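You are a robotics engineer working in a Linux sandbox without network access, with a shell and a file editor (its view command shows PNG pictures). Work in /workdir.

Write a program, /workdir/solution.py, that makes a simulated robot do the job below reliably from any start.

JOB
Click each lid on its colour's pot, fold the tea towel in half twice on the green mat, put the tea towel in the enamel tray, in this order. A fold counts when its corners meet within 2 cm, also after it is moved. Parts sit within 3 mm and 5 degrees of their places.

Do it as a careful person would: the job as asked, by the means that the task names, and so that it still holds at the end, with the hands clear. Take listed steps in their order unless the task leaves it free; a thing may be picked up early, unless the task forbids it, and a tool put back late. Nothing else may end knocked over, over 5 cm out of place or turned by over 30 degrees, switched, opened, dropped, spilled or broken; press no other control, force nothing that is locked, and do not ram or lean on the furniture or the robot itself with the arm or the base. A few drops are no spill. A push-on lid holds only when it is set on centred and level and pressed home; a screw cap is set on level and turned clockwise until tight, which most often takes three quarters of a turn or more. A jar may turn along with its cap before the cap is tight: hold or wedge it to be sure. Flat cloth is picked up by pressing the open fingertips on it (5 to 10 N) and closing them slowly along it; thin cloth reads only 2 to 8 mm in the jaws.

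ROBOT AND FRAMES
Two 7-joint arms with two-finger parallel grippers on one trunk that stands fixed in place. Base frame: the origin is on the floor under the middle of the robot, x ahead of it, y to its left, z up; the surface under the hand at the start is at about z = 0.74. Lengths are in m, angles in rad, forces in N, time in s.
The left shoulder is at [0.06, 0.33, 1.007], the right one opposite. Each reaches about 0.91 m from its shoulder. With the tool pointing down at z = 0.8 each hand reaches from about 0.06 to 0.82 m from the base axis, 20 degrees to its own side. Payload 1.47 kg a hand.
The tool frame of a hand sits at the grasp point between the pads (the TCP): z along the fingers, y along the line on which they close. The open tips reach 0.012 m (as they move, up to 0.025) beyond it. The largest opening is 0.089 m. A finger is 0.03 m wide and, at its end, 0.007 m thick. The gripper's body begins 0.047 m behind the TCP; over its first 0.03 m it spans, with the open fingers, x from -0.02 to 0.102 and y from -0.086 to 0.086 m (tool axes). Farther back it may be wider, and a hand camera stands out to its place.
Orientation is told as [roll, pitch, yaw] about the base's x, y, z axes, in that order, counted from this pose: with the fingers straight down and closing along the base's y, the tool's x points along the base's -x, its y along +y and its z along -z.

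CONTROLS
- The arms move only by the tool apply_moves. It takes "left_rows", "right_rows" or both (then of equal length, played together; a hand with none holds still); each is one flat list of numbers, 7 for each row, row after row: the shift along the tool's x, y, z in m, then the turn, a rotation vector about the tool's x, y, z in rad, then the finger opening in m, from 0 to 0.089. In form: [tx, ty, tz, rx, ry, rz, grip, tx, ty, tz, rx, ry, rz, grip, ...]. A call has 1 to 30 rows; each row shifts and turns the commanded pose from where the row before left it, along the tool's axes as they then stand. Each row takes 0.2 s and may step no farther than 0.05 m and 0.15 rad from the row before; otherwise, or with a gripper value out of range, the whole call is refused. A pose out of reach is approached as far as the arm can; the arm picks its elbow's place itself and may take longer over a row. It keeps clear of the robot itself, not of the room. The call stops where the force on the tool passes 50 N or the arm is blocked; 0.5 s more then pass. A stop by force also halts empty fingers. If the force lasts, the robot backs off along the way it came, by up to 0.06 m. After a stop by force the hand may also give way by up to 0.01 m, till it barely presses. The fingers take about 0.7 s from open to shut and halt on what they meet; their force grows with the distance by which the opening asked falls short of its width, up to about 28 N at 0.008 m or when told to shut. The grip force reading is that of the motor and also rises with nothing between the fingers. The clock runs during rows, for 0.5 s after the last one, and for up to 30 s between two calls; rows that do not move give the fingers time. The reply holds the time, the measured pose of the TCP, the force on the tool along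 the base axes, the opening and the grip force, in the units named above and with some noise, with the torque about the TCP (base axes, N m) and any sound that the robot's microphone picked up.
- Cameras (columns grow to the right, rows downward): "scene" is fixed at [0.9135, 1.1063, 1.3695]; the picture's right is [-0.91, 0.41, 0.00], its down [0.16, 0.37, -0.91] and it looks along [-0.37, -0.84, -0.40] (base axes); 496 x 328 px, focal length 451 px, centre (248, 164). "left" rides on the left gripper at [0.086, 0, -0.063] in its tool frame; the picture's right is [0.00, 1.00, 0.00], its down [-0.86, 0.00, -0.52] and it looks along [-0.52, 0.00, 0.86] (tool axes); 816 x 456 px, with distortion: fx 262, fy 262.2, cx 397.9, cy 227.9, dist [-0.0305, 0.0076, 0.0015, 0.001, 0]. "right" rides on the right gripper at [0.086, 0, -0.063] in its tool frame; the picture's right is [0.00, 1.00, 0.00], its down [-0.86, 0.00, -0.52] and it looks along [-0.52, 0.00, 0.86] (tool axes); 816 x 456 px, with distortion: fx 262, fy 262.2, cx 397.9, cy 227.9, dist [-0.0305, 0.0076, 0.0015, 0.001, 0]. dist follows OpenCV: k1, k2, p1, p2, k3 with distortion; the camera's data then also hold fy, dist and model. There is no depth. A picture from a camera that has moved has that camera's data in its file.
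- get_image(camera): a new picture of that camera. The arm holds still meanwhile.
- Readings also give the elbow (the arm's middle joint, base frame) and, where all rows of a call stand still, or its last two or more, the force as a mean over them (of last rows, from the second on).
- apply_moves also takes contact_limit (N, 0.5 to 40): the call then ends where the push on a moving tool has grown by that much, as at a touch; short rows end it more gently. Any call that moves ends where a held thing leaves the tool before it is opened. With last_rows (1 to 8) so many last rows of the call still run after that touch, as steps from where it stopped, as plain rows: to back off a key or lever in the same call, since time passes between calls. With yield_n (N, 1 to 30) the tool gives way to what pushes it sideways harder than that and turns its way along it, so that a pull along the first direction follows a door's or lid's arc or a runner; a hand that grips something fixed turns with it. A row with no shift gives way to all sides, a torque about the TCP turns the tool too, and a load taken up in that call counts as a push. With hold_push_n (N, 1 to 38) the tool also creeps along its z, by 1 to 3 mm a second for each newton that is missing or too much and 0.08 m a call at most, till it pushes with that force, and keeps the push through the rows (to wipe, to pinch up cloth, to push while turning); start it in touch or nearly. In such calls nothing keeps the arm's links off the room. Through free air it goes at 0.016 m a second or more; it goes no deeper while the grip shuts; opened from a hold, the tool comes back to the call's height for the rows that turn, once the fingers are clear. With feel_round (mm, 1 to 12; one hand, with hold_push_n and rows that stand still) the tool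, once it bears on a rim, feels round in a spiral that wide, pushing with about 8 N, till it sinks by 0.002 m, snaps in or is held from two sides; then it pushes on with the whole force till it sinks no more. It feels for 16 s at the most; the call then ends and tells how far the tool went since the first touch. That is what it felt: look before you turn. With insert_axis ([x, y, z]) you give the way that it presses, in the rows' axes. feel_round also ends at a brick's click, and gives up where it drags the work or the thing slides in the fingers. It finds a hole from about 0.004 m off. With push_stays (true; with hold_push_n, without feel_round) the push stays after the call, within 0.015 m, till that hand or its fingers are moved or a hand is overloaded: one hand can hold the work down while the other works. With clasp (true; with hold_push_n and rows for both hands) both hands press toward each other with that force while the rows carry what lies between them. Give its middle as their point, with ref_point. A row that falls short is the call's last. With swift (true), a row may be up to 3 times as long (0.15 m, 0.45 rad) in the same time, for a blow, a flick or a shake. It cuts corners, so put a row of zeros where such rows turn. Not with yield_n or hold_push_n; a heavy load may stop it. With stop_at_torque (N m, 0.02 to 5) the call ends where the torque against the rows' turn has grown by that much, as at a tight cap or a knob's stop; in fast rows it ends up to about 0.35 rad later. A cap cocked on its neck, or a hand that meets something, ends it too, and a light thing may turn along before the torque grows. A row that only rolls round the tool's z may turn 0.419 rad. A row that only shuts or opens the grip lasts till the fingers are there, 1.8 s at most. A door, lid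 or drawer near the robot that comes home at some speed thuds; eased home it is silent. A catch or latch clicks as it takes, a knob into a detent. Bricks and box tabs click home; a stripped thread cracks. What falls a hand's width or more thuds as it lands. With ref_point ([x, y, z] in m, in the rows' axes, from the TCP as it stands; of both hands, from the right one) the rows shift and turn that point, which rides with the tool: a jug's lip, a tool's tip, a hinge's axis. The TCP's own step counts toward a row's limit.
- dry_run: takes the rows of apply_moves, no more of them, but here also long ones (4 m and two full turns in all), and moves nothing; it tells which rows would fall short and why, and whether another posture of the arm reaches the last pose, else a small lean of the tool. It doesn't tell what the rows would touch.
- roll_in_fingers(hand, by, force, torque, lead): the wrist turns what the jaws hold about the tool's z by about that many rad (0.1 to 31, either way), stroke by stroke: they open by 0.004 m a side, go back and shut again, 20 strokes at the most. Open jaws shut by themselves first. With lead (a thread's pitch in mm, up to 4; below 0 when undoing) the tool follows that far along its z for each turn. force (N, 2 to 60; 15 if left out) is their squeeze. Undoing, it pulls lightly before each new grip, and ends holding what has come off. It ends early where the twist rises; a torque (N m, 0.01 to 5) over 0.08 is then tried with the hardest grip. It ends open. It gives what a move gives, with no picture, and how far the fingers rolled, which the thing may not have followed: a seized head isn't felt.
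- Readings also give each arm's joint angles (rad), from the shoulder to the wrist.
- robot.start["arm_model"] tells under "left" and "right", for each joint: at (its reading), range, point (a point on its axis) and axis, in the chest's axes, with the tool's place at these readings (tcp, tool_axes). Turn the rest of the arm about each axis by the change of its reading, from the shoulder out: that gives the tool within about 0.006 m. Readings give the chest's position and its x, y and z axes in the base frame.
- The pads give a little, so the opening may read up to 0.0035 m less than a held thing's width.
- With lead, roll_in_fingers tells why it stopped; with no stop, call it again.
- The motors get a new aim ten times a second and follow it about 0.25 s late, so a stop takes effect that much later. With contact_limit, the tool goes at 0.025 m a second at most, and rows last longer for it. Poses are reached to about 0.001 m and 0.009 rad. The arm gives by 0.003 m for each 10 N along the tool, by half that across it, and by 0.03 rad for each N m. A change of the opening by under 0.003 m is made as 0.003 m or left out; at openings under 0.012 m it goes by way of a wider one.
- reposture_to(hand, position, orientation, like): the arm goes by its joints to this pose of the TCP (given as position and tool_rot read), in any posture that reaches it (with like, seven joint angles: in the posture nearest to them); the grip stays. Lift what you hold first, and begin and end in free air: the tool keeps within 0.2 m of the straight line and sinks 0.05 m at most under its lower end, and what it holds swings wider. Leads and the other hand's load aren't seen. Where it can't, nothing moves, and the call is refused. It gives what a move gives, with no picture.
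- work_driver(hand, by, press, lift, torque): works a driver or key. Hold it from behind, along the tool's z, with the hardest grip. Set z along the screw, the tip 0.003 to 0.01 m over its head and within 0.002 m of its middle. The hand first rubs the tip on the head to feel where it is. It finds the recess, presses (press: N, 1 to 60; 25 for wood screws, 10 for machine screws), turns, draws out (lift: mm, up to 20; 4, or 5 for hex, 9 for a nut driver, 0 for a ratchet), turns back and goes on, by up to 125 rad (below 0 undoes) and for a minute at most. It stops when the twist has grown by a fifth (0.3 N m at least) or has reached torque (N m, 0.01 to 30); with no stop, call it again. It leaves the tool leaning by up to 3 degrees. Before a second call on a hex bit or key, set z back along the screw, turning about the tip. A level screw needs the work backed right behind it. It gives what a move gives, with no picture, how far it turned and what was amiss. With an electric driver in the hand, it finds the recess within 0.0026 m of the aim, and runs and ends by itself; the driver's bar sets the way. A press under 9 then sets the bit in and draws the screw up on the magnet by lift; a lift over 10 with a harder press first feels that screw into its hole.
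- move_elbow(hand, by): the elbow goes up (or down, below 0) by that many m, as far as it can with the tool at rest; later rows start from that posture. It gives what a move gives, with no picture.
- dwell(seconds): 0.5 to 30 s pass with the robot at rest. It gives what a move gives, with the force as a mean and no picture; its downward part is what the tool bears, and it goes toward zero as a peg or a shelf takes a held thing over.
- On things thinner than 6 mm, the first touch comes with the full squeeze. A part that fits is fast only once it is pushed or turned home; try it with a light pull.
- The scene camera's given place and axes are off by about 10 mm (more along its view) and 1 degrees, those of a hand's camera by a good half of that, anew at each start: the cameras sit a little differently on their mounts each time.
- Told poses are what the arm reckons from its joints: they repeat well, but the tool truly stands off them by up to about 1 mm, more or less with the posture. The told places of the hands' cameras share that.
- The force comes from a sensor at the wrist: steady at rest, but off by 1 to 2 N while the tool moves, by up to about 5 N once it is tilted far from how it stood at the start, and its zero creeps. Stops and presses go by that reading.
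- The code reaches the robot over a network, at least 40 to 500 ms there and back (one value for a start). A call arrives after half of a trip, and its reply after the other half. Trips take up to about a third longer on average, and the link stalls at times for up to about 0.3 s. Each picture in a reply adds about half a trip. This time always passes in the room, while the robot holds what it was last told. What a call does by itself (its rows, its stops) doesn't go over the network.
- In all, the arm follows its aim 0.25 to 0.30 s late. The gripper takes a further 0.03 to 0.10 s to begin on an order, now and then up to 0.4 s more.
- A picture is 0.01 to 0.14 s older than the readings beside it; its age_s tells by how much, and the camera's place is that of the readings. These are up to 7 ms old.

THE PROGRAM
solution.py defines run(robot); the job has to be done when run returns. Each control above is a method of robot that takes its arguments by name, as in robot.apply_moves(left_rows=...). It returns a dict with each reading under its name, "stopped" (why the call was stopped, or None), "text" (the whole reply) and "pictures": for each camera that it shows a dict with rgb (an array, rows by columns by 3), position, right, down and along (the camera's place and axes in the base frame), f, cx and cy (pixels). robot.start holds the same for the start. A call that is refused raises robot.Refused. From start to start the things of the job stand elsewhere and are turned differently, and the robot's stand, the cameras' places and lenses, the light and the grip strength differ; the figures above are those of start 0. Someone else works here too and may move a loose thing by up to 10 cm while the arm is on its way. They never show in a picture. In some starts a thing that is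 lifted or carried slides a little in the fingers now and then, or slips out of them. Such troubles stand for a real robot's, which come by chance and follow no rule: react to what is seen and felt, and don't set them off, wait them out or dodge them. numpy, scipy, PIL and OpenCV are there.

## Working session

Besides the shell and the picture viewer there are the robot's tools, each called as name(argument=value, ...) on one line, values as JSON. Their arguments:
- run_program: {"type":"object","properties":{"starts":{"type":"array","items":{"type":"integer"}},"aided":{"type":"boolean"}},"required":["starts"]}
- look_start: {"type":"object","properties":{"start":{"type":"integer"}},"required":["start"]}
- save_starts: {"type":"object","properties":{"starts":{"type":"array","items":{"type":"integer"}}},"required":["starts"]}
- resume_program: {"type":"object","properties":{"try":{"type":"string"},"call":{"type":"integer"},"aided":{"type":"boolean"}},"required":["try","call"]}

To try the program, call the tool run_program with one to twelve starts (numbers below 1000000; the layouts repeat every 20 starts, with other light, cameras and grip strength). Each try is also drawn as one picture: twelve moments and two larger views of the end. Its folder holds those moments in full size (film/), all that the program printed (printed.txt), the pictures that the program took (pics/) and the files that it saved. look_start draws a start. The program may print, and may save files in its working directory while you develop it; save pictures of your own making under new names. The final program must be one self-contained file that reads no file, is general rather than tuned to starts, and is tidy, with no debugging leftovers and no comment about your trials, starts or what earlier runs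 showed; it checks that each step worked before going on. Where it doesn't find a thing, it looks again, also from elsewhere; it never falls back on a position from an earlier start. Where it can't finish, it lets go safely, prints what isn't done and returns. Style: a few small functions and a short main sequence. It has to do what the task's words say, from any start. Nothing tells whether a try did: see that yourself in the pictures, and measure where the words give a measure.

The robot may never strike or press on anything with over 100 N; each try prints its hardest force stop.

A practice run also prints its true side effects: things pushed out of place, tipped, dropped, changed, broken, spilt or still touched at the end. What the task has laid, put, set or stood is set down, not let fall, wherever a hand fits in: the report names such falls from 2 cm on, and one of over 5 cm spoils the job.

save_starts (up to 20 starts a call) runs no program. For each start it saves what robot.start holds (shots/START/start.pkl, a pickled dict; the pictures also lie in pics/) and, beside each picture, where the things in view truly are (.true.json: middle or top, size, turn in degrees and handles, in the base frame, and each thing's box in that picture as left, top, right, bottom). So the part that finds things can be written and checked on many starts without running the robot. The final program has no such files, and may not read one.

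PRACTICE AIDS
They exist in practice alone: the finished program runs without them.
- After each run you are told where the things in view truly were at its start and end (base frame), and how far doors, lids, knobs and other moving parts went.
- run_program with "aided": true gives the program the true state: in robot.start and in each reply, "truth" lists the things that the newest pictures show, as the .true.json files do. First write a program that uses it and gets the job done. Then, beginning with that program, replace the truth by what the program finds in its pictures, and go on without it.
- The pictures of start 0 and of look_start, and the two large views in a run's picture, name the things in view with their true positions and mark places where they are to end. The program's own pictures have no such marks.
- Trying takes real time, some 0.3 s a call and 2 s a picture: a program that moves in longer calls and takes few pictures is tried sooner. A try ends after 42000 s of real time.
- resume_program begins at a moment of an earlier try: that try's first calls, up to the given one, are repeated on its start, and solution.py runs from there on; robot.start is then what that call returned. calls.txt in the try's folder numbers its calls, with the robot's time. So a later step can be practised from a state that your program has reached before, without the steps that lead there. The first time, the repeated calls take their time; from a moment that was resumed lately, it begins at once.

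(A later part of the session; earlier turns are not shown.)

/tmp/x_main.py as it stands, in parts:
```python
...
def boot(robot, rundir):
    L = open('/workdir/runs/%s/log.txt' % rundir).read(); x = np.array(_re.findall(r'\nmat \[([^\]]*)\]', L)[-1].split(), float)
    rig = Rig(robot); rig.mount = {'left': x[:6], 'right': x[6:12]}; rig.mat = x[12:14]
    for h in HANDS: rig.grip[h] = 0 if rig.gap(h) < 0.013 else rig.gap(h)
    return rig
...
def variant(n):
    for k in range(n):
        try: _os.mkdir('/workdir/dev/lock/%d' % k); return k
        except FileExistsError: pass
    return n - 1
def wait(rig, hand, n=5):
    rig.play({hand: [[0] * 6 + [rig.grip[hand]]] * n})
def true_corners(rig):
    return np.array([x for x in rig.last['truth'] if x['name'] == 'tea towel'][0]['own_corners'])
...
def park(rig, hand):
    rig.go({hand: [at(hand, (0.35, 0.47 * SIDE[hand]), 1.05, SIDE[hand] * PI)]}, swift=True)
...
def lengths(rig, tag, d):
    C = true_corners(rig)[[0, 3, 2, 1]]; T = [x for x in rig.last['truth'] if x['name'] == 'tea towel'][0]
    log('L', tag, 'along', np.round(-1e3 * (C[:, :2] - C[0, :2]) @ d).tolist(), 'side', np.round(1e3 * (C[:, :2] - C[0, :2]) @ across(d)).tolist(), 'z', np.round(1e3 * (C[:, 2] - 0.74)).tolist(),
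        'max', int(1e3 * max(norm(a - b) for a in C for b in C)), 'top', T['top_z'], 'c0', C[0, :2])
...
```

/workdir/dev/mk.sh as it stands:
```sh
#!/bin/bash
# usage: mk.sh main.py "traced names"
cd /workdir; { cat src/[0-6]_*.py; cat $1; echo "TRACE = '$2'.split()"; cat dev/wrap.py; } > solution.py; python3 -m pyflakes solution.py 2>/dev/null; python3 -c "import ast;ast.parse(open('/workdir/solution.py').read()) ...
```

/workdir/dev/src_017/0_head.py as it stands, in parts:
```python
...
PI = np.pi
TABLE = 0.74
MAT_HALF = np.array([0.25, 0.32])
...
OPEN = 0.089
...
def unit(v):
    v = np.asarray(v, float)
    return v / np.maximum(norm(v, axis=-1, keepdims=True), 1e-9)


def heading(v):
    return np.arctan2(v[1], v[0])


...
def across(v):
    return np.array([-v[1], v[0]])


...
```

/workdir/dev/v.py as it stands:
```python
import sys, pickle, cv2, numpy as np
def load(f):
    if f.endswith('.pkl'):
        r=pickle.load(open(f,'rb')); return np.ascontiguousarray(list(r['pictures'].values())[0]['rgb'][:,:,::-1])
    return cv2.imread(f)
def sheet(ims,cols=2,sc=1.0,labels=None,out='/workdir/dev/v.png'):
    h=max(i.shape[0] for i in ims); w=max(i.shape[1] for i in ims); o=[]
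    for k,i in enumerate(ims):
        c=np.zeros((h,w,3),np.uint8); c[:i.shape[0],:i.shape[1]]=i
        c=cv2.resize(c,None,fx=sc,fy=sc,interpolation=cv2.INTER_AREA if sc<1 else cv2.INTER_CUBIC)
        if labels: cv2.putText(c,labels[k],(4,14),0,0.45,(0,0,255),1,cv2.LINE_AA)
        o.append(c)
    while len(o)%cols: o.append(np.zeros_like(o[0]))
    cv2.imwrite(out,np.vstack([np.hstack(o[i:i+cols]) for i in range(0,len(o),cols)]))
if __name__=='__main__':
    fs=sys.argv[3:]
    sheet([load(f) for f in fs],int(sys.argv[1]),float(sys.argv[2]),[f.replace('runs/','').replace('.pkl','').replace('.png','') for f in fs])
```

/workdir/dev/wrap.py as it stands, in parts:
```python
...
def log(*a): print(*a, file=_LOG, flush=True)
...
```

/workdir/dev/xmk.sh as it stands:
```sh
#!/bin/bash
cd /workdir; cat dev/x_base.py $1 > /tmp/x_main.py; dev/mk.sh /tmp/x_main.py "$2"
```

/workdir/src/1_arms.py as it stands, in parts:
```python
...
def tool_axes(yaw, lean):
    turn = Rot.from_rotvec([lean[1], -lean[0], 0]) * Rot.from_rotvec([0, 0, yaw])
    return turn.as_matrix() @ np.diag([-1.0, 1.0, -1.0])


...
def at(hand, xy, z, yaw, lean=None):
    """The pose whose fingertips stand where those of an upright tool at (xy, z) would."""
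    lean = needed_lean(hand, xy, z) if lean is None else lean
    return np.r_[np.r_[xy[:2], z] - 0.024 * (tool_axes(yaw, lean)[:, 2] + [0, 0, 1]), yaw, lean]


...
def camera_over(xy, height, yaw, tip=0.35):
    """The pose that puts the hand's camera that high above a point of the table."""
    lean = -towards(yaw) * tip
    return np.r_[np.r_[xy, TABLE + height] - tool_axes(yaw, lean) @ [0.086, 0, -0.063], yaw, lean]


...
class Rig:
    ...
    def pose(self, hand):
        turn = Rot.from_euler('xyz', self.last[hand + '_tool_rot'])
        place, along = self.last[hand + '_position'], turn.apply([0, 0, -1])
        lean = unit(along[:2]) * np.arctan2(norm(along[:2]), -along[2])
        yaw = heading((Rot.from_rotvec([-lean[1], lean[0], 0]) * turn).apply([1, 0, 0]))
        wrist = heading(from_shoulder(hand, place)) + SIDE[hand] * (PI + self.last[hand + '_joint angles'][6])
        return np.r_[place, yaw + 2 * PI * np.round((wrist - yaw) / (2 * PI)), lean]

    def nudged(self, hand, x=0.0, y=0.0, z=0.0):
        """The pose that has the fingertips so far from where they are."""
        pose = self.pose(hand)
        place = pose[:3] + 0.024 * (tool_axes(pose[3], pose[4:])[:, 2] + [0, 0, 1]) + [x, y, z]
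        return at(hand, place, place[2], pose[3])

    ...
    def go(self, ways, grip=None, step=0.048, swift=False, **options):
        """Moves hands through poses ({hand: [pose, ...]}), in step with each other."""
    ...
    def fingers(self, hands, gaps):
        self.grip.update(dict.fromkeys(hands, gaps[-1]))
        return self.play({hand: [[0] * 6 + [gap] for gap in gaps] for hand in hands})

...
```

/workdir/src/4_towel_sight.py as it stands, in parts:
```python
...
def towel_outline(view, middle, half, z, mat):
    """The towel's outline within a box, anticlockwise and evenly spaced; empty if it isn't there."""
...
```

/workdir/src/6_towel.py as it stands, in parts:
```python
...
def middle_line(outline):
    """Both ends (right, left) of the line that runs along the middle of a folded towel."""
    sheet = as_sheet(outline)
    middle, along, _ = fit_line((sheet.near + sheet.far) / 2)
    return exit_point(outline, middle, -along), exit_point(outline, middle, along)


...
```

```bash
cd /workdir; for r in 044 045 049; do echo "=== $r"; sed -n '/^def run/,/^TRACE/p' runs/${r}_start17/solution.py | head -30 | cut -c1-260; grep -E '^L|^C|gap' runs/${r}_start17/log.txt | grep -vE '^  #.*(gap 0.08)' | cut -c1-190 | sed 's/real [0-9]*//' ; done
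```

```text
=== 044
def run(robot):
    rig = boot(robot, '017_start17')
    W, way = np.array([0.4508, -0.2125]), 1.5747
    L, S, O = (0.25, 0.25), 0.128, 0.076
    both(rig, pair(W, way - 0.4, 0.3, 0.92, L), pair(W, way, S, 0.82, L), swift=True, grip=O)
    both(rig, pair(W, way, S, 0.767, L), step=0.03)
    close_pressed(rig, HANDS, O, 0.02, 8); corners(rig, 'pinched')
    rig.go({h: [rig.pose(h) + [0, 0, 0.004, 0, 0, 0]] for h in HANDS})
    rig.fingers(HANDS, [0.014, 0.006]); corners(rig, 'shut'); rig.view('left')
    both(rig, pair(W, way, S, 0.83, L)); corners(rig, 'lifted'); rig.view('left')
    lay = way - 0.45; d = towards(lay); E = np.array([0.5, rig.mat[1] + 0.17]); M = (0.35, 0.35)
    both(rig, pair(W, way - 0.15, S, 0.9, M), pair(W, lay, S, 1.0, M), pair(E - 0.23 * d, lay, S, 1.0, M)); wait(rig, 'left', 3); lengths(rig, 'hang', d); rig.view('left')
    L = (0.25, 0.25)
    both(rig, *[pair(E - b * d, lay, S, TABLE + h, l) for b, h, l in ((0.22, 0.232, M), (0.19, 0.222, M), (0.172, 0.195, M))], step=0.012); lengths(rig, 'touch', d); rig.view('left')
    both(rig, *[pair(E - b * d, lay, S, TABLE + h, l) for b, h, l in ((0.035, 0.06, L), (0.01, 0.04, L))], step=0.025); lengths(rig, 'land', d); rig.view('left')
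    both(rig, pair(E, lay, S, TABLE + 0.037, L), step=0.01); lengths(rig, 'land2', d)
    rig.fingers(HANDS, [0.028]); lengths(rig, 'opened', d)
    both(rig, pair(E + 0.01 * d, lay, S, 0.8, L), step=0.015); lengths(rig, 'released', d); rig.view('left')
    both(rig, pair(E, lay, 0.35, 0.92, L), swift=True)
    rig.go({'left': [at('left', (0.35, 0.3), 1.0, PI / 2)], 'right': [camera_over(E - 0.1 * d, 0.3, -PI)]}, swift=True, grip=OPEN); rig.view('right')
TRACE = ''.split()
def run(robot):
    try: _run(_Proxy(robot))
    except Unfinished as e: log('UNFINISHED', e)
    except Exception:
        import traceback; log(traceback.format_exc()); raise
  #1 t=179.4  l [0.3949, -0.213, 0.8255] [-0.0, -0.24, 0.0] F[0.3, -0.2, 0.0] gap 0.0760 0.0 r [0.5058, -0.2119, 0.8244] [0.0, -0.25, 3.14] F[0.4, -0.3, 0.0] gap 0.0760 0.0   D[6, 8, 
  #2 t=181.0  l [0.3958, -0.2133, 0.769] [0.0, -0.25, 0.0] F[0.4, -0.1, 0.2] gap 0.0760 0.0 r [0.5054, -0.2121, 0.7698] [-0.0, -0.25, -3.13] F[0.3, -0.1, 0.1] gap 0.0760 0.1   D[6, 8, 
  #3 t=187.2  l [0.3983, -0.2151, 0.77] [-0.0, -0.26, 0.01] F[0.1, 0.6, 9.4] gap 0.0184 1.1 r [0.5066, -0.2121, 0.7696] [-0.0, -0.24, -3.14] F[0.4, -0.2, 7.8] gap 0.0187 1.0 {'hold_pu
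C pinched [[-136, 199, 3], [-127, -177, 1], [-121, -183, 1], [-131, 197, 1]] max 382
  #4 t=188.3  l [0.3981, -0.2142, 0.7702] [0.0, -0.26, 0.0] F[0.5, -0.9, 3.8] gap 0.0180 0.5 r [0.5045, -0.2124, 0.77] [-0.0, -0.24, -3.14] F[0.4, -0.4, 1.1] gap 0.0184 0.0   D[6, 9, 
  #5 t=195.4  l [0.3978, -0.2136, 0.7698] [0.0, -0.25, 0.0] F[0.4, 0.2, 4.1] gap 0.0053 6.0 r [0.5046, -0.2123, 0.7694] [-0.0, -0.24, -3.14] F[0.0, -0.7, 2.6] gap 0.0053 6.4   D[9, 14
C shut [[-138, 194, 2], [-123, -168, 2], [-115, -180, 1], [-129, 196, 2]] max 376
  #7 t=198.4  l [0.3944, -0.2127, 0.8284] [0.0, -0.25, 0.0] F[1.6, 0.0, 0.4] gap 0.0053 5.6 r [0.5055, -0.2119, 0.8321] [0.0, -0.26, -3.14] F[-1.2, 0.0, -0.3] gap 0.0053 6.6   D[9, 15
C lifted [[-137, 175, 2], [-123, -145, 2], [-114, -157, 1], [-128, 177, 2]] max 334
  #9 t=201.5  l [0.3492, -0.2275, 1.0036] [-0.0, -0.35, -0.45] F[0.9, 0.2, -0.2] gap 0.0053 5.6 r [0.4518, -0.2789, 1.0035] [-0.01, -0.34, 2.7] F[0.0, 0.3, 0.4] gap 0.0053 6.4   D[14,
  #10 t=203.0  l [0.349, -0.2277, 1.0039] [-0.0, -0.35, -0.45] F[0.5, 0.0, -0.3] gap 0.0053 6.4   D[17, 16, 43, 16, 29, 31] Z[36, 71, 56, 41]
L hang along [0.0, 17.0, 22.0, 25.0] side [0.0, 2.0, -1.0, 5.0] z [36.0, 41.0, 56.0, 71.0] max 43 top 1.008 c0 [ 0.34  -0.211]
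  #12 t=207.3  l [0.3745, -0.1775, 0.9389] [-0.0, -0.35, -0.44] F[0.4, -0.2, 0.1] gap 0.0053 5.8 r [0.4774, -0.2283, 0.9393] [0.0, -0.35, 2.7] F[0.0, 0.2, 0.5] gap 0.0053 6.6   D[3, 8
L touch along [0.0, 2.0, 3.0, -1.0] side [0.0, 1.0, -0.0, 4.0] z [1.0, 3.0, 2.0, 7.0] max 8 top 0.944 c0 [ 0.353 -0.185]
  #14 t=210.9  l [0.4468, -0.0313, 0.7831] [-0.0, -0.26, -0.45] F[0.2, 0.0, 0.7] gap 0.0053 6.0 r [0.545, -0.0797, 0.7822] [0.0, -0.25, 2.69] F[0.2, -0.1, 0.4] gap 0.0053 6.7   D[4, 9
L land along [0.0, 4.0, 1.0, -9.0] side [0.0, 1.0, -4.0, -2.0] z [1.0, 3.0, 4.0, 5.0] max 12 top 0.785 c0 [ 0.352 -0.184]
  #16 t=212.9  l [0.4503, -0.024, 0.7806] [0.0, -0.25, -0.45] F[0.3, -0.3, 0.8] gap 0.0053 5.8 r [0.5499, -0.0705, 0.7798] [-0.0, -0.25, 2.7] F[-0.1, -0.3, 0.9] gap 0.0056 6.7   D[3, 
L land2 along [0.0, 3.0, -4.0, -13.0] side [0.0, -1.0, -8.0, -7.0] z [1.0, 2.0, 4.0, 5.0] max 17 top 0.783 c0 [ 0.352 -0.181]
  #17 t=214.4  l [0.4503, -0.0239, 0.7805] [0.0, -0.25, -0.45] F[0.0, 0.0, 0.0] gap 0.0283 0.0 r [0.5498, -0.0706, 0.7799] [-0.0, -0.25, 2.7] F[0.2, -0.1, 0.2] gap 0.0276 0.1   D[3, 1
L opened along [0.0, 3.0, -3.0, -13.0] side [0.0, -1.0, -9.0, -7.0] z [1.0, 2.0, 4.0, 5.0] max 17 top 0.779 c0 [ 0.352 -0.181]
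  #18 t=216.6  l [0.4552, -0.0131, 0.8032] [0.0, -0.25, -0.45] F[-0.1, -0.1, 0.1] gap 0.0283 0.1 r [0.5542, -0.0607, 0.8028] [0.0, -0.25, 2.7] F[0.3, -0.1, 0.3] gap 0.0276 0.0   D[3, 
L released along [0.0, 3.0, -4.0, -13.0] side [0.0, -1.0, -8.0, -7.0] z [1.0, 2.0, 4.0, 5.0] max 17 top 0.77 c0 [ 0.352 -0.181]
  #20 t=219.4  l [0.3511, 0.0248, 0.9231] [-0.0, -0.25, -0.45] F[0.1, 0.0, 0.2] gap 0.0283 0.1 r [0.649, -0.1174, 0.922] [0.0, -0.25, 2.7] F[0.3, 0.0, 0.3] gap 0.0276 0.0   D[3, 9, 15,
=== 045
def run(robot):
    rig = boot(robot, '017_start17'); v = variant(2)
    view = rig.view('right'); outline = towel_outline(view, rig.mat, MAT_HALF + 0.1, TABLE + 0.01, rig.mat)
    right, left = middle_line(outline); d = unit(left - right); log(right, left, d); lengths(rig, 'start', d)
    park(rig, 'right'); tray = np.array([0.5, 0.27]); Y = np.array([0, 1.0])
    yaw = grab_end(rig, 'left', left, d, TABLE + 0.003, depth=0.065, force=7); lengths(rig, 'grabbed', d); rig.view('left')
    turn = PI / 2 - heading(d); p = rig.pose('left')[:2]
    path = [(p + 0.02 * d, 0.025, yaw), (tray - [0, 0.18], 0.055, yaw + turn), (tray - [0, 0.1], 0.055, yaw + turn), (tray + [0, 0.03], 0.05, yaw + turn), (tray + [0, 0.07], 0.022, yaw + turn)]
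    for k, (xy, h, w) in enumerate(path):
        rig.go({'left': [at('left', xy, TABLE + 0.026 + h, w)]}, step=0.03); lengths(rig, 'way%d' % k, Y)
    rig.view('left')
    drop_end(rig, 'left', Y, 0.05, 4); lengths(rig, 'dropped', Y)
    rig.go({'left': [rig.nudged('left', z=0.05), camera_over(tray - [0.03, 0], 0.27, PI)]}, grip=OPEN, swift=True); rig.view('left')
TRACE = ''.split()
def run(robot):
    try: _run(_Proxy(robot))
    except Unfinished as e: log('UNFINISHED', e)
    except Exception:
        import traceback; log(traceback.format_exc()); raise
L start along [0.0, 3.0, -4.0, -13.0] side [0.0, -1.0, -8.0, -7.0] z [1.0, 2.0, 4.0, 5.0] max 17 top 0.77 c0 [ 0.352 -0.181]
  #3 t=227.7  l [0.5002, -0.0426, 0.8322] [-0.01, -0.0, 2.74] F[0.0, -0.1, 0.1] gap 0.0727 0.1   D[3, 9, 15, 9, 9, 17] Z[1, 5, 4, 2]
  #4 t=229.4  l [0.4989, -0.0435, 0.7722] [0.0, 0.0, 2.73] F[0.0, -0.1, 0.0] gap 0.0727 0.0   D[3, 9, 15, 9, 9, 17] Z[1, 5, 4, 2]
  #5 t=233.8  l [0.4874, -0.0752, 0.7684] [0.0, 0.01, 2.74] F[0.8, 1.5, 6.0] gap 0.0115 28.0 {'hold_push_n': 7}  D[3, 10, 15, 9, 9, 17] Z[1, 5, 4, 2]
L grabbed along [0.0, 3.0, -3.0, -13.0] side [0.0, -1.0, -9.0, -7.0] z [1.0, 2.0, 4.0, 5.0] max 17 top 0.781 c0 [ 0.352 -0.185]
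  #7 t=237.2  l [0.4925, -0.0573, 0.7853] [-0.0, -0.01, 2.74] F[-0.1, -0.3, -0.1] gap 0.0040 16.6   D[3, 17, 26, 12, 11, 28] Z[1, 6, 4, 2]
L way0 along [0.0, 3.0, -5.0, -21.0] side [0.0, -1.0, -10.0, -16.0] z [1.0, 2.0, 4.0, 6.0] max 28 top 0.802 c0 [ 0.36  -0.179]
  #8 t=239.6  l [0.5007, 0.0912, 0.821] [0.0, 0.0, 3.14] F[0.0, -0.2, -0.1] gap 0.0040 16.6   D[2, 16, 27, 12, 13, 27] Z[1, 6, 4, 2]
L way1 along [0.0, 1.0, -10.0, -26.0] side [0.0, -2.0, -8.0, -8.0] z [1.0, 2.0, 4.0, 6.0] max 27 top 0.837 c0 [ 0.42  -0.057]
  #9 t=241.2  l [0.4994, 0.1694, 0.8209] [0.0, 0.0, -3.14] F[-0.1, -0.5, -0.1] gap 0.0040 16.8   D[10, 16, 38, 13, 22, 28] Z[1, 6, 4, 3]
L way2 along [0.0, -10.0, -22.0, -38.0] side [0.0, 2.0, -4.0, -3.0] z [1.0, 3.0, 4.0, 6.0] max 38 top 0.837 c0 [0.43  0.002]
  #10 t=243.1  l [0.4999, 0.3002, 0.8155] [-0.0, -0.0, -3.14] F[-0.1, -0.3, 0.1] gap 0.0040 17.2   D[15, 18, 47, 15, 30, 33] Z[24, 18, 17, 17]
L way3 along [0.0, -14.0, -29.0, -47.0] side [0.0, 0.0, -5.0, -3.0] z [24.0, 17.0, 17.0, 18.0] max 47 top 0.832 c0 [0.427 0.124]
  #11 t=244.5  l [0.5014, 0.3396, 0.7888] [0.0, 0.0, -3.14] F[0.0, -0.8, 1.5] gap 0.0043 17.3   D[17, 17, 49, 15, 32, 32] Z[14, 18, 17, 16]
L way4 along [0.0, -17.0, -32.0, -49.0] side [0.0, 0.0, -3.0, -1.0] z [14.0, 16.0, 17.0, 18.0] max 49 top 0.805 c0 [0.432 0.149]
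  #13 t=248.9  l [0.5016, 0.3617, 0.7789] [0.01, 0.0, 3.14] F[-0.2, -1.0, 4.3] gap 0.0499 1.5 {'hold_push_n': 4}  D[18, 17, 50, 15, 33, 32] Z[14, 18, 17, 16]
C stroked [[-70, -214, 14], [-69, -164, 18], [-66, -181, 17], [-70, -196, 16]] max 50
  #14 t=250.1  l [0.5005, 0.3624, 0.8167] [0.0, 0.0, 3.14] F[-0.3, -0.1, -0.1] gap 0.0496 0.1   D[17, 17, 50, 16, 33, 33] Z[14, 18, 17, 16]
L dropped along [0.0, -17.0, -33.0, -50.0] side [0.0, 0.0, -4.0, -1.0] z [14.0, 16.0, 17.0, 18.0] max 50 top 0.784 c0 [0.432 0.148]
=== 049
def run(robot):
    rig = boot(robot, '017_start17'); v = variant(2)
    tray = np.array([0.5, 0.27]); Y = np.array([0, 1.0]); Z = np.zeros(2); T = TABLE + 0.013
    if v == 0:
        view = rig.view('right'); outline = towel_outline(view, rig.mat, MAT_HALF + 0.1, TABLE + 0.027, rig.mat)
        end, fold = middle_line(outline); d = unit(fold - end); log(v, end, fold, d); lengths(rig, 'start', d)
        park(rig, 'right'); yaw = heading(d) + PI / 2; O = 0.044
        p = fold + 0.012 * across(d) + (0.004 - O / 2) * d
        come_down(rig, {'left': at('left', p, TABLE + 0.031, yaw, Z)}, O); lengths(rig, 'down', d); rig.view('left')
        gaps = np.array([O, 0.036, 0.028, 0.02, 0.014, 0.006])
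        rig.play({'left': [[*(np.r_[d * (a - b) / 2, 0] @ tool_axes(yaw, Z)), 0, 0, 0, b] for a, b in zip(gaps, gaps[1:])]}); rig.grip['left'] = 0.006
        lengths(rig, 'shut', d); rig.view('left'); p = rig.pose('left')[:2]
        rig.go({'left': [at('left', p - b * d, TABLE + h, yaw, Z) for b, h in ((0.01, 0.07), (0.1, 0.2), (0.1, 0.28))]}, step=0.04); lengths(rig, 'hang', d); rig.view('left')
        rig.go({'left': [at('left', tray + [0, 0.17], T + 0.28, PI, Z), at('left', tray + [0, 0.15], T + 0.26, PI, Z)]}); lengths(rig, 'over', -Y)
        rig.go({'left': [at('left', tray + y * Y, T + h, PI, Z) for y, h in ((0.09, 0.21), (0.03, 0.16), (-0.07, 0.06), (-0.095, 0.034))]}, step=0.025); lengths(rig, 'land', -Y); rig.view('left')
        rig.fingers(['left'], [0.016, 0.03]); rig.go({'left': [rig.nudged('left', y=-0.02, z=0.003), rig.nudged('left', y=-0.025, z=0.04)]}, step=0.01); lengths(rig, 'released', -Y)
        rig.go({'left': [rig.nudged('left', z=0.05), camera_over((0.47, 0.27), 0.27, PI)]}, grip=OPEN, swift=True); rig.view('left')
        d = -Y
    else:
        d = Y
    C = true_corners(rig); s = C[:, :2] @ d; log('ends', s)
    lengths(rig, 'before', d); spread_ = s.max() - s.min()
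    start = np.array([C[:, 0].mean() + 0.06, 0]) + (s.min() - 0.009) * d
    push_end(rig, 'left', start, d, [0.009 + spread_ / 2, spread_ / 2, 0.008], T)
    rig.go({'left': [rig.nudged('left', z=0.05), camera_over((0.47, 0.27), 0.27, PI)]}, grip=OPEN, swift=True); rig.view('left')
TRACE = ''.split()
def run(robot):
    try: _run(_Proxy(robot))
    except Unfinished as e: log('UNFINISHED', e)
    except Exception:
L start along [0.0, 3.0, -4.0, -13.0] side [0.0, -1.0, -8.0, -7.0] z [1.0, 2.0, 4.0, 5.0] max 17 top 0.77 c0 [ 0.352 -0.181]
  #3 t=227.5  l [0.49, -0.0346, 0.8315] [-0.01, 0.0, 2.74] F[-0.1, -0.3, 0.0] gap 0.0444 0.1   D[3, 9, 15, 9, 9, 17] Z[1, 5, 4, 2]
  #4 t=229.3  l [0.4892, -0.035, 0.7702] [0.0, -0.0, 2.74] F[0.1, -0.1, 0.4] gap 0.0444 0.0   D[3, 9, 15, 9, 9, 17] Z[1, 5, 4, 2]
L down along [0.0, 3.0, -4.0, -13.0] side [0.0, -1.0, -8.0, -7.0] z [1.0, 2.0, 4.0, 5.0] max 17 top 0.77 c0 [ 0.352 -0.181]
  #6 t=232.8  l [0.4964, -0.0183, 0.7708] [0.0, 0.0, 2.74] F[0.2, 0.3, 1.6] gap 0.0115 17.6   D[2, 18, 33, 17, 16, 35] Z[1, 5, 4, 2]
L shut along [0.0, 2.0, -15.0, -33.0] side [0.0, -1.0, -7.0, -3.0] z [1.0, 2.0, 4.0, 5.0] max 35 top 0.776 c0 [ 0.353 -0.178]
  #8 t=236.2  l [0.4568, -0.1094, 1.0191] [0.0, -0.0, 2.73] F[0.0, -0.1, -0.9] gap 0.0115 17.1   D[129, 131, 72, 14, 126, 130] Z[48, 98, 3, 1]
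L hang along [0.0, 43.0, 28.0, 46.0] side [0.0, -113.0, -114.0, -25.0] z [48.0, 1.0, 3.0, 98.0] max 131 top 1.018 c0 [ 0.376 -0.062]
  #10 t=241.4  l [0.4993, 0.419, 1.011] [-0.0, 0.0, -3.14] F[0.0, -0.1, -0.2] gap 0.0115 17.9   D[190, 96, 55, 138, 85, 195] Z[34, 87, 18, 15]
L over along [0.0, -87.0, -78.0, -18.0] side [0.0, 168.0, 30.0, 0.0] z [34.0, 15.0, 18.0, 87.0] max 195 top 1.009 c0 [0.445 0.406]
  #11 t=246.4  l [0.5001, 0.1752, 0.7893] [0.0, 0.0, -3.14] F[-0.1, -0.1, 0.2] gap 0.0115 17.3   D[245, 69, 83, 142, 118, 210] Z[14, 29, 14, 16]
L land along [0.0, -95.0, -84.0, -81.0] side [0.0, 226.0, 84.0, 16.0] z [14.0, 16.0, 14.0, 29.0] max 245 top 0.802 c0 [0.386 0.369]
  #13 t=248.7  l [0.5, 0.1751, 0.7892] [0.0, 0.0, -3.14] F[-0.2, -0.1, 0.2] gap 0.0304 0.0   D[246, 72, 80, 143, 118, 214] Z[14, 26, 15, 16]
  #14 t=251.3  l [0.4997, 0.1504, 0.8292] [0.0, 0.0, -3.14] F[0.0, -0.1, 0.1] gap 0.0304 0.1   D[245, 73, 79, 142, 118, 215] Z[14, 23, 15, 16]
L released along [0.0, -95.0, -84.0, -78.0] side [0.0, 226.0, 84.0, 11.0] z [14.0, 16.0, 15.0, 23.0] max 245 top 0.801 c0 [0.386 0.369]
L before along [0.0, -95.0, -84.0, -78.0] side [0.0, 226.0, 84.0, 11.0] z [14.0, 16.0, 15.0, 23.0] max 245 top 0.801 c0 [0.386 0.369]
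  #17 t=255.6  l [0.5266, 0.3854, 0.8409] [-0.01, -0.0, -3.14] F[0.0, -0.3, 0.3] gap 0.0000 22.3   D[245, 73, 79, 142, 118, 215] Z[14, 23, 15, 16]
  #18 t=257.0  l [0.5259, 0.3847, 0.7816] [0.0, -0.0, -3.14] F[0.2, -0.3, 0.2] gap 0.0000 22.3   D[247, 73, 79, 144, 118, 217] Z[14, 23, 14, 16]
  #19 t=262.6  l [0.5267, 0.3282, 0.7792] [-0.0, 0.0, -3.14] F[0.0, 0.6, 4.2] gap 0.0000 22.1 {'hold_push_n': 4}  D[253, 70, 79, 154, 118, 224] Z[14, 24, 14, 15]
L pushed along [0.0, -128.0, -98.0, -79.0] side [0.0, 219.0, 67.0, 0.0] z [14.0, 15.0, 14.0, 24.0] max 253 top 0.8 c0 [0.395 0.351]
  #21 t=267.5  l [0.5269, 0.2801, 0.7793] [-0.0, 0.0, -3.14] F[-0.3, 0.6, 4.2] gap 0.0000 22.3 {'hold_push_n': 4}  D[258, 64, 78, 170, 118, 232] Z[14, 25, 14, 15]
L pushed along [0.0, -168.0, -113.0, -76.0] side [0.0, 197.0, 36.0, -16.0] z [14.0, 15.0, 14.0, 25.0] max 258 top 0.801 c0 [0.417 0.341]
  #23 t=269.7  l [0.5269, 0.2722, 0.7793] [-0.0, 0.0, -3.14] F[0.0, 0.7, 4.0] gap 0.0000 21.9 {'hold_push_n': 4}  D[259, 63, 77, 173, 116, 234] Z[14, 26, 14, 15]
L pushed along [0.0, -175.0, -113.0, -74.0] side [0.0, 192.0, 30.0, -19.0] z [14.0, 15.0, 14.0, 26.0] max 259 top 0.801 c0 [0.422 0.339]
  #25 t=271.9  l [0.5251, 0.2762, 0.8272] [0.0, -0.0, -3.14] F[-0.1, -0.4, 0.1] gap 0.0000 22.0   D[256, 65, 81, 173, 118, 236] Z[14, 21, 14, 14]
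L off along [0.0, -180.0, -117.0, -76.0] side [0.0, 183.0, 21.0, -29.0] z [14.0, 14.0, 14.0, 21.0] max 256 top 0.813 c0 [0.431 0.344]
```

```bash
cd /workdir; head -3 runs/049_start17/log.txt | cut -c1-200; rm -rf dev/lock/*; cat > dev/x1.py <<'EOF'
def tips_at(point, yaw, lean):
    return np.r_[point - 0.024 * tool_axes(yaw, lean)[:, 2], yaw, lean]
def hung(rig, tag, d):
    C = true_corners(rig)[[0, 3, 2, 1]]; p = rig.pose('left')
    log('H', tag, 'below', np.round(1e3 * (p[2] - C[:, 2])).tolist(), 'ahead', np.round(1e3 * (C[:, :2] - p[:2]) @ d).tolist(), 'side', np.round(1e3 * (C[:, :2] - p[:2]) @ across(d)).tolist())
    return p[2] - C[:, 2]
def run(robot):
    rig = boot(robot, '017_start17'); v = variant(2)
    tray = np.array([0.5, 0.27]); Y = np.array([0, 1.0]); Z = np.zeros(2); T = TABLE + 0.013
    view = rig.view('right'); outline = towel_outline(view, rig.mat, MAT_HALF + 0.1, TABLE + 0.027, rig.mat)
    end, fold = middle_line(outline); d = unit(fold - end); log(v, end, fold, d); lengths(rig, 'start', d)
    park(rig, 'right'); yaw = heading(d) + PI / 2; lean = -0.42 * d; a = tool_axes(yaw, lean)[:, 2]
    K = np.r_[fold + 0.02 * across(d), TABLE + 0.029]
    rig.go({'left': [tips_at(K - 0.04 * a, yaw, lean)]}, grip=0.03, swift=True); rig.view('left')
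    rig.go({'left': [tips_at(K + 0.021 * a, yaw, lean)]}, step=0.015); lengths(rig, 'down', d); rig.view('left')
    rig.fingers(['left'], [0.022, 0.014, 0.006]); lengths(rig, 'shut', d); rig.view('left'); p = K[:2]
    rig.go({'left': [at('left', p - 0.02 * d, TABLE + 0.07, yaw, 0.7 * lean)] + [at('left', p - b * d, TABLE + h, yaw, Z) for b, h in ((0.12, 0.17), (0.17, 0.28))]}, step=0.04); hung(rig, 'hang', d); rig.view('left')
    Y0 = tray + [0.012, -0.1]
    rig.go({'left': [at('left', Y0 - 0.05 * Y, T + 0.27, PI, Z)]}, step=0.04); wait(rig, 'left', 2); L = hung(rig, 'over', Y)
    if L.max() > 0.26: return
    k = L[0] - 0.224
    def path(*steps, step):
        rig.go({'left': [at('left', Y0 + s * Y, T + h + k, PI, Z) for s, h in steps]}, step=step)
    path((-0.045, 0.232), (0.03, 0.209), step=0.02); hung(rig, 'trail', Y)
    path((0.012, 0.188), step=0.012); hung(rig, 'touch', Y); lengths(rig, 'touch', Y)
    path((0.04, 0.155), (0.1, 0.1), step=0.025); lengths(rig, 'mid', Y); rig.view('left')
    rig.go({'left': [at('left', Y0 + (s + L.min() - 0.19) * Y, T + h, PI, Z) for s, h in ((0.15, 0.055), (0.165, 0.042))]}, step=0.025); lengths(rig, 'land', Y); hung(rig, 'land', Y)
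    rig.fingers(['left'], [0.028]); lengths(rig, 'opened', Y)
    rig.go({'left': [rig.nudged('left', y=0.01, z=0.03)]}, step=0.015); lengths(rig, 'released', Y)
    rig.go({'left': [rig.nudged('left', z=0.05), camera_over((0.47, 0.27), 0.27, PI)]}, grip=OPEN, swift=True); rig.view('left')
EOF
dev/xmk.sh dev/x1.py ""
```

```text
  #1 shot001_right [[0.352, -0.181, 0.741], [0.364, -0.172, 0.745], [0.361, -0.181, 0.744], [0.352, -0.184, 0.742]] open 0.26 d [3, 9, 15, 9, 9, 17]
0 [ 0.42563418 -0.21297895] [ 0.50730328 -0.02320824] [0.39530426 0.91855024]
L start along [0.0, 3.0, -4.0, -13.0] side [0.0, -1.0, -8.0, -7.0] z [1.0, 2.0, 4.0, 5.0] max 17 top 0.77 c0 [ 0.352 -0.181]
```

resume_program(try="044_start17", call=92, aided=true)

```text
start 17: the program ran to its end; ended at 261 s after 21 calls; force stops 0; side effects: none; picture: runs/053_start17/film.png
truly, at the start (base frame, m): pot lid middle [0.257, 0.208, 0.757], turned -90.0 degrees; pot lid middle [0.261, 0.44, 0.754], turned -105.0 degrees; pot lid middle [0.247, 0.117, 0.757], turned 129.0 degrees; pot lid middle [0.257, 0.27, 0.757], turned -90.0 degrees; pot lid middle [0.257, 0.332, 0.757], turned -90.0 degrees; tea towel middle [0.331, -0.399, 0.759], its own corners [[0.323, -0.362, 0.741], [0.451, -0.472, 0.743], [0.372, -0.424, 0.793], [0.21, -0.346, 0.741]], 25% lying open; green mat top [0.45, -0.22, 0.74], turned 90.0 degrees; enamel tray top [0.5, 0.27, 0.753], turned -90.0 degrees; drying rack middle [0.53, 0.615, 0.754], turned -90.0 degrees; enamel tray middle [0.5, 0.27, 0.761], turned -90.0 degrees
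truly, at the end (base frame, m): pot lid middle [0.257, 0.208, 0.757], turned -90.0 degrees; pot lid middle [0.261, 0.44, 0.754], turned -105.0 degrees; pot lid middle [0.247, 0.117, 0.757], turned 129.0 degrees; pot lid middle [0.257, 0.27, 0.757], turned -90.0 degrees; pot lid middle [0.257, 0.332, 0.757], turned -90.0 degrees; tea towel middle [0.524, 0.256, 0.758], its own corners [[0.43, 0.159, 0.754], [0.443, 0.178, 0.759], [0.444, 0.164, 0.757], [0.438, 0.149, 0.754]], 27% lying open; green mat top [0.45, -0.22, 0.74], turned 90.0 degrees; enamel tray top [0.5, 0.27, 0.753], turned -90.0 degrees; finger paint set middle [0.335, 0.27, 0.769], turned -90.0 degrees; finger paint board middle [0.425, 0.27, 0.744], turned -90.0 degrees; enamel tray middle [0.5, 0.27, 0.761], turned -90.0 degrees; drying rack middle [0.53, 0.615, 0.754], turned -90.0 degrees
```

```bash
cd /workdir; cat runs/053_start17/log.txt | cut -c1-200
```

```text
  #1 shot001_right [[0.352, -0.181, 0.741], [0.364, -0.172, 0.745], [0.361, -0.181, 0.744], [0.352, -0.184, 0.742]] open 0.26 d [3, 9, 15, 9, 9, 17]
0 [ 0.42563418 -0.21297895] [ 0.50730328 -0.02320824] [0.39530426 0.91855024]
L start along [0.0, 3.0, -4.0, -13.0] side [0.0, -1.0, -8.0, -7.0] z [1.0, 2.0, 4.0, 5.0] max 17 top 0.77 c0 [ 0.352 -0.181]
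  #2 t=224.6 real 6 r [0.3502, -0.4693, 1.0515] [-0.0, 0.01, -3.14] F[0.3, 0.1, 0.2] gap 0.0888 0.0   D[3, 9, 15, 9, 9, 17] Z[1, 5, 4, 2]
  #3 t=226.6 real 6 l [0.4994, 0.0091, 0.8264] [0.42, -0.0, 2.74] F[0.0, 0.5, -0.2] gap 0.0300 0.1   D[3, 9, 15, 9, 9, 17] Z[1, 5, 4, 2]
  #4 shot002_left [[0.352, -0.181, 0.741], [0.364, -0.172, 0.745], [0.361, -0.181, 0.744], [0.352, -0.184, 0.742]] open 0.26 d [3, 9, 15, 9, 9, 17]
  #5 t=229.2 real 12 l [0.4904, -0.0133, 0.7725] [0.42, 0.0, 2.74] F[0.0, 0.7, 0.2] gap 0.0300 0.0   D[3, 9, 15, 9, 9, 17] Z[1, 5, 4, 2]
L down along [0.0, 3.0, -4.0, -13.0] side [0.0, -1.0, -8.0, -7.0] z [1.0, 2.0, 4.0, 5.0] max 17 top 0.77 c0 [ 0.352 -0.181]
  #6 shot003_left [[0.352, -0.181, 0.741], [0.364, -0.172, 0.745], [0.361, -0.181, 0.744], [0.352, -0.184, 0.742]] open 0.26 d [3, 9, 15, 9, 9, 17]
  #7 t=236.7 real 81 l [0.4903, -0.0134, 0.7727] [0.42, 0.0, 2.74] F[0.0, 0.4, 0.5] gap 0.0048 1.9   D[3, 20, 29, 13, 12, 32] Z[1, 5, 4, 2]
L shut along [0.0, 3.0, -9.0, -29.0] side [0.0, -1.0, -8.0, -5.0] z [1.0, 2.0, 4.0, 5.0] max 32 top 0.773 c0 [ 0.352 -0.181]
  #8 shot004_left [[0.352, -0.181, 0.741], [0.368, -0.156, 0.745], [0.363, -0.176, 0.744], [0.352, -0.184, 0.742]] open 0.26 d [3, 20, 29, 13, 12, 32]
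  #9 t=240.4 real 29 l [0.4209, -0.1721, 1.0195] [-0.0, -0.0, 2.74] F[-0.2, -0.2, -0.4] gap 0.0043 1.0   D[2, 19, 36, 18, 17, 37] Z[52, 82, 64, 50]
H hang below [228.0, 230.0, 216.0, 198.0] ahead [-21.0, -23.0, -21.0, -22.0] side [77.0, 76.0, 64.0, 57.0]
  #10 shot005_left [[0.35, -0.144, 0.79], [0.365, -0.161, 0.821], [0.361, -0.155, 0.803], [0.35, -0.146, 0.788]] open 0.06 d [2, 19, 38, 20, 20, 39]
  #11 t=243.7 real 26 l [0.5118, 0.1195, 1.0228] [0.01, 0.0, 3.14] F[0.0, -0.4, -0.3] gap 0.0043 0.2   D[9, 19, 47, 27, 29, 45] Z[57, 87, 70, 52]
  #12 t=245.2 real 13 l [0.5127, 0.1198, 1.0227] [0.0, 0.0, -3.14] F[0.1, -0.2, -0.3] gap 0.0043 0.9   D[8, 19, 50, 32, 36, 48] Z[53, 85, 67, 49]
H over below [230.0, 234.0, 216.0, 198.0] ahead [30.0, 23.0, -3.0, -7.0] side [70.0, 68.0, 63.0, 56.0]
  #13 t=248.2 real 33 l [0.511, 0.1992, 0.9676] [-0.0, 0.0, -3.14] F[0.0, -0.4, 0.0] gap 0.0043 1.0   D[11, 17, 29, 17, 15, 32] Z[14, 33, 19, 14]
H trail below [214.0, 214.0, 209.0, 195.0] ahead [-27.0, -38.0, -25.0, -17.0] side [83.0, 79.0, 69.0, 63.0]
  #14 t=249.8 real 17 l [0.5116, 0.1825, 0.9469] [-0.0, 0.0, 3.14] F[0.0, 0.0, -0.2] gap 0.0043 0.5   D[12, 16, 29, 16, 14, 32] Z[14, 19, 17, 14]
H touch below [193.0, 193.0, 190.0, 188.0] ahead [-12.0, -23.0, -11.0, 1.0] side [86.0, 81.0, 72.0, 60.0]
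L touch along [0.0, 11.0, -2.0, -13.0] side [0.0, -5.0, -14.0, -26.0] z [14.0, 14.0, 17.0, 19.0] max 32 top 0.945 c0 [0.426 0.17 ]
  #15 t=252.0 real 23 l [0.5123, 0.27, 0.8587] [0.0, 0.0, -3.14] F[0.1, -0.4, 0.2] gap 0.0043 0.6   D[12, 9, 20, 15, 13, 25] Z[14, 19, 17, 14]
L mid along [0.0, 11.0, -3.0, -12.0] side [0.0, -6.0, -13.0, -16.0] z [14.0, 14.0, 17.0, 19.0] max 25 top 0.856 c0 [0.425 0.164]
  #16 shot006_left [[0.425, 0.164, 0.754], [0.441, 0.176, 0.759], [0.438, 0.167, 0.757], [0.431, 0.153, 0.754]] open 0.18 d [12, 9, 20, 15, 13, 25]
  #17 t=254.9 real 25 l [0.5114, 0.3422, 0.7941] [0.0, -0.0, -3.14] F[-0.4, -0.3, 0.3] gap 0.0043 1.4   D[12, 14, 23, 16, 15, 29] Z[14, 19, 17, 14]
L land along [0.0, 10.0, -5.0, -19.0] side [0.0, -8.0, -14.0, -13.0] z [14.0, 14.0, 17.0, 19.0] max 29 top 0.792 c0 [0.43  0.159]
H land below [40.0, 40.0, 37.0, 35.0] ahead [-183.0, -193.0, -178.0, -164.0] side [81.0, 73.0, 67.0, 68.0]
  #18 t=256.3 real 16 l [0.5118, 0.3421, 0.7945] [0.0, -0.0, -3.14] F[-0.2, -0.3, 0.2] gap 0.0276 0.1   D[12, 14, 23, 16, 15, 29] Z[14, 19, 17, 14]
L opened along [0.0, 10.0, -5.0, -19.0] side [0.0, -8.0, -14.0, -13.0] z [14.0, 14.0, 17.0, 19.0] max 29 top 0.788 c0 [0.43  0.159]
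  #19 t=257.9 real 14 l [0.5112, 0.3518, 0.8241] [0.0, -0.0, -3.14] F[-0.2, -0.2, 0.1] gap 0.0276 0.0   D[12, 14, 23, 16, 15, 29] Z[14, 19, 17, 14]
L released along [0.0, 10.0, -5.0, -19.0] side [0.0, -8.0, -14.0, -13.0] z [14.0, 14.0, 17.0, 19.0] max 29 top 0.784 c0 [0.43  0.159]
  #20 t=259.5 real 5 l [0.4108, 0.2705, 0.9207] [-0.0, 0.35, 3.14] F[0.2, -0.4, 0.3] gap 0.0888 0.1   D[12, 14, 23, 16, 15, 29] Z[14, 19, 17, 14]
  #21 shot007_left [[0.43, 0.159, 0.754], [0.443, 0.178, 0.759], [0.444, 0.164, 0.757], [0.438, 0.149, 0.754]] open 0.27 d [12, 14, 23, 16, 15, 29]
```

```bash
cd /workdir; python3 dev/v.py 2 0.9 runs/053_start17/shot00[2-7]_left.pkl
```

```text
(no output)
```

View /workdir/dev/v.png

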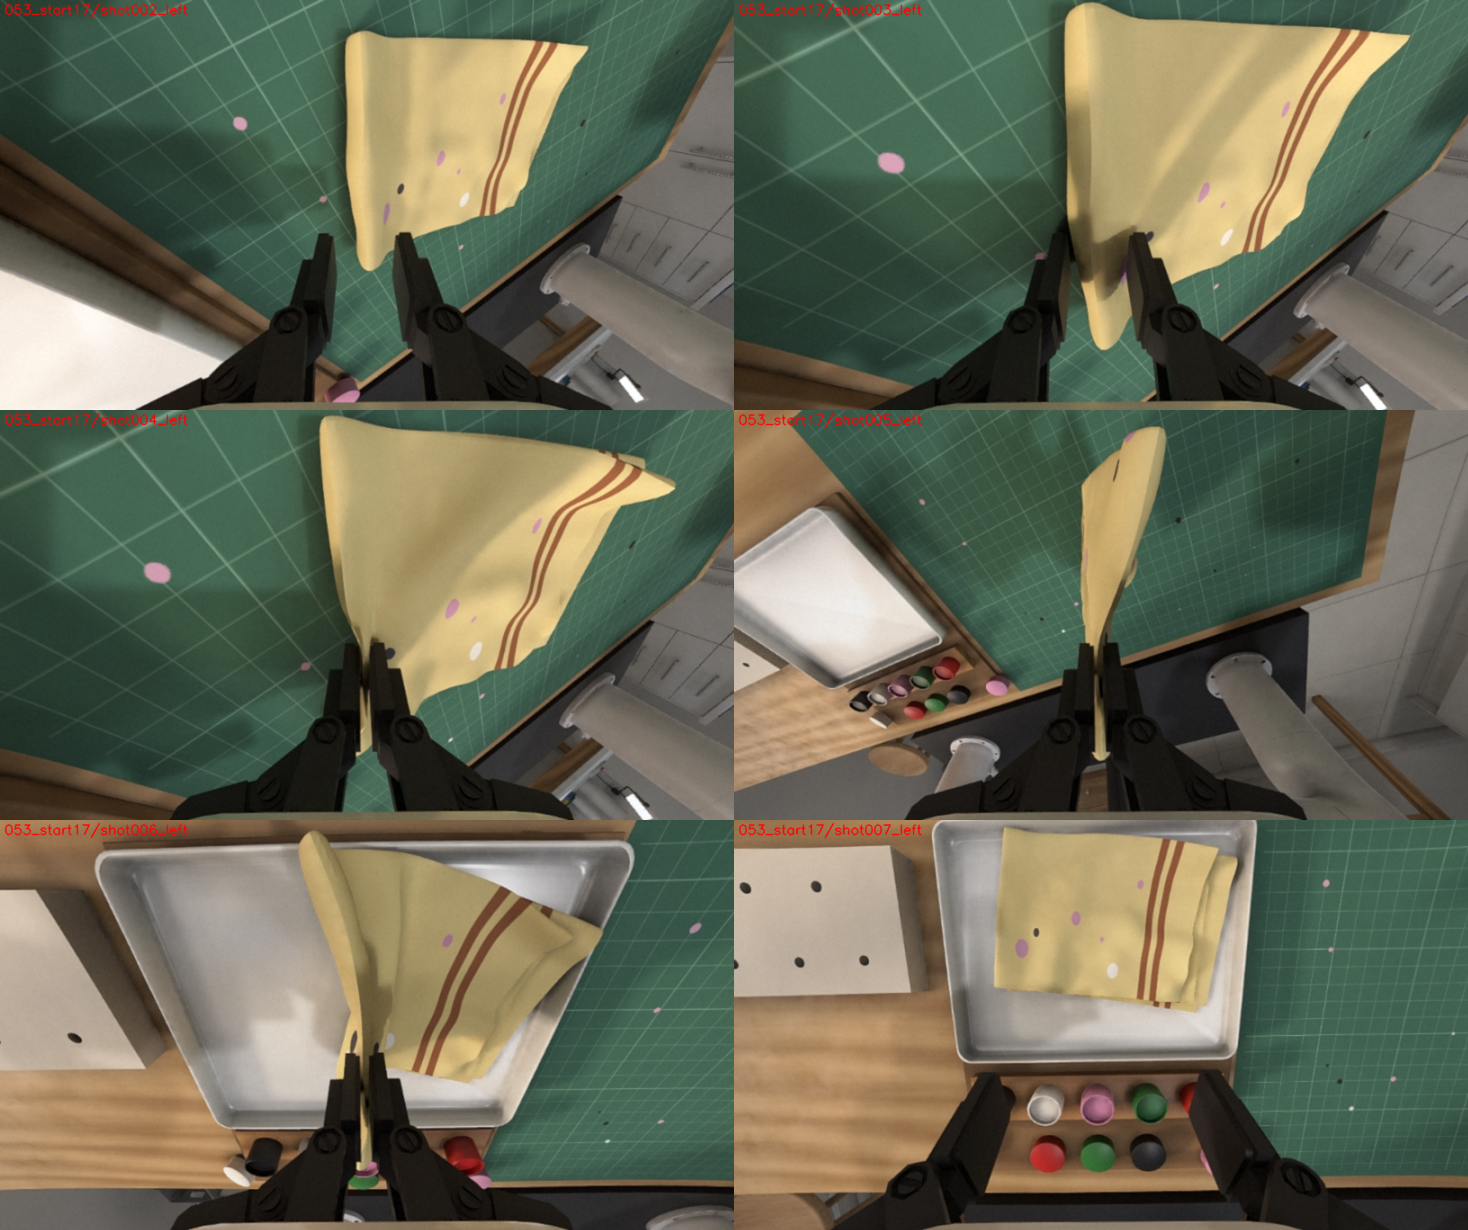

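```bash
cd /workdir; rm -rf dev/lock/*; cat >> dev/x_base.py <<'EOF'
def tips_at(point, yaw, lean):
    return np.r_[point - 0.024 * tool_axes(yaw, lean)[:, 2], yaw, lean]
def hung(rig, tag, d, hand='left'):
    C = true_corners(rig)[[0, 3, 2, 1]]; p = rig.pose(hand)
    log('H', tag, 'below', np.round(1e3 * (p[2] - C[:, 2])).tolist(), 'ahead', np.round(1e3 * (C[:, :2] - p[:2]) @ d).tolist(), 'side', np.round(1e3 * (C[:, :2] - p[:2]) @ across(d)).tolist(), 'max', int(1e3 * max(norm(a - b) for a in C for b in C)))
    return p[2] - C[:, 2]
EOF
cat > dev/x1.py <<'EOF'
def run(robot):
    rig = boot(robot, '017_start17'); v = variant(2)
    tray = np.array([0.5, 0.27]); Y = np.array([0, 1.0]); Z = np.zeros(2); T = TABLE + 0.013
    fold, d = np.array([0.5073, -0.0232]), np.array([0.3953, 0.91855])
    park(rig, 'right'); yaw = heading(d) + PI / 2; lean = -0.42 * d; a = tool_axes(yaw, lean)[:, 2]
    K = np.r_[fold + 0.002 * across(d), TABLE + 0.029]
    rig.go({'left': [tips_at(K - 0.04 * a, yaw, lean)]}, grip=0.03, swift=True)
    rig.go({'left': [tips_at(K + 0.021 * a, yaw, lean)]}, step=0.015)
    rig.fingers(['left'], [0.016, 0.004]); lengths(rig, 'shut', d); p = K[:2]
    rig.go({'left': [at('left', p - 0.02 * d, TABLE + 0.07, yaw, 0.7 * lean)] + [at('left', p - b * d, TABLE + h, yaw, Z) for b, h in ((0.12, 0.17), (0.15, 0.28))]}, step=0.04)
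    Y0 = tray + [0.0, -0.09]
    def path(*steps, step):
        rig.go({'left': [at('left', Y0 + s * Y, T + h, PI, Z) for s, h in steps]}, step=step)
    for n, (dh, back, finish) in enumerate(((0.014, 0.03, 1), (0.014, 0.042, 0), (0.02, 0.03, 0), (0.008, 0.02, 0), (0.014, 0.03, 0), (0.008, 0.03, 0), (0.014, 0.036, 1))):
        log('== landing', dh, back)
        path((-0.05, 0.262), step=0.04); wait(rig, 'left', 2); L = hung(rig, 'over', Y); B = L[:2].max()
        if B > 0.255: return
        path((-0.045, B + 0.006), (0.03, B - dh), step=0.02); hung(rig, 'trail', Y)
        path((0.03 - back, B - dh - 0.003), (0.032 - back, L.min() - 0.008), step=0.01); hung(rig, 'touch', Y)
        s0 = 0.02 - back
        path((s0 + 0.04, L.min() - 0.04), (s0 + 0.1, L.min() - 0.095), step=0.025); lengths(rig, 'mid', Y); hung(rig, 'mid', Y); rig.view('left')
        if finish:
            path((s0 + L.min() - 0.05, 0.055), (s0 + L.min() - 0.035, 0.042), step=0.025); lengths(rig, 'land', Y); hung(rig, 'land', Y)
        if n < 6: path((s0 + 0.03, 0.19), step=0.045)
    rig.fingers(['left'], [0.028]); lengths(rig, 'opened', Y)
    rig.go({'left': [rig.nudged('left', y=0.01, z=0.03)]}, step=0.015); lengths(rig, 'released', Y)
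    rig.go({'left': [rig.nudged('left', z=0.05), camera_over((0.47, 0.27), 0.27, PI)]}, grip=OPEN, swift=True); rig.view('left')
EOF
dev/xmk.sh dev/x1.py ""
```

```text
(no output)
```

resume_program(try="044_start17", call=92, aided=true)

```text
start 17: the program ran to its end; ended at 243 s after 7 calls; force stops 0; side effects: none; picture: runs/054_start17/film.png
truly, at the start (base frame, m): pot lid middle [0.257, 0.208, 0.757], turned -90.0 degrees; pot lid middle [0.261, 0.44, 0.754], turned -105.0 degrees; pot lid middle [0.247, 0.117, 0.757], turned 129.0 degrees; pot lid middle [0.257, 0.27, 0.757], turned -90.0 degrees; pot lid middle [0.257, 0.332, 0.757], turned -90.0 degrees; tea towel middle [0.331, -0.399, 0.759], its own corners [[0.323, -0.362, 0.741], [0.451, -0.472, 0.743], [0.372, -0.424, 0.793], [0.21, -0.346, 0.741]], 25% lying open; green mat top [0.45, -0.22, 0.74], turned 90.0 degrees; enamel tray top [0.5, 0.27, 0.753], turned -90.0 degrees; drying rack middle [0.53, 0.615, 0.754], turned -90.0 degrees; enamel tray middle [0.5, 0.27, 0.761], turned -90.0 degrees
truly, at the end (base frame, m): pot lid middle [0.257, 0.208, 0.757], turned -90.0 degrees; pot lid middle [0.261, 0.44, 0.754], turned -105.0 degrees; pot lid middle [0.247, 0.117, 0.757], turned 129.0 degrees; pot lid middle [0.257, 0.27, 0.757], turned -90.0 degrees; pot lid middle [0.257, 0.332, 0.757], turned -90.0 degrees; tea towel middle [0.464, -0.123, 0.749], its own corners [[0.352, -0.181, 0.741], [0.368, -0.163, 0.746], [0.365, -0.176, 0.744], [0.352, -0.183, 0.742]], 22% lying open; green mat top [0.45, -0.22, 0.74], turned 90.0 degrees; enamel tray top [0.5, 0.27, 0.753], turned -90.0 degrees; enamel tray middle [0.5, 0.27, 0.761], turned -90.0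 degrees; finger paint board middle [0.425, 0.27, 0.744], turned -90.0 degrees; finger paint set middle [0.335, 0.27, 0.769], turned -90.0 degrees
```

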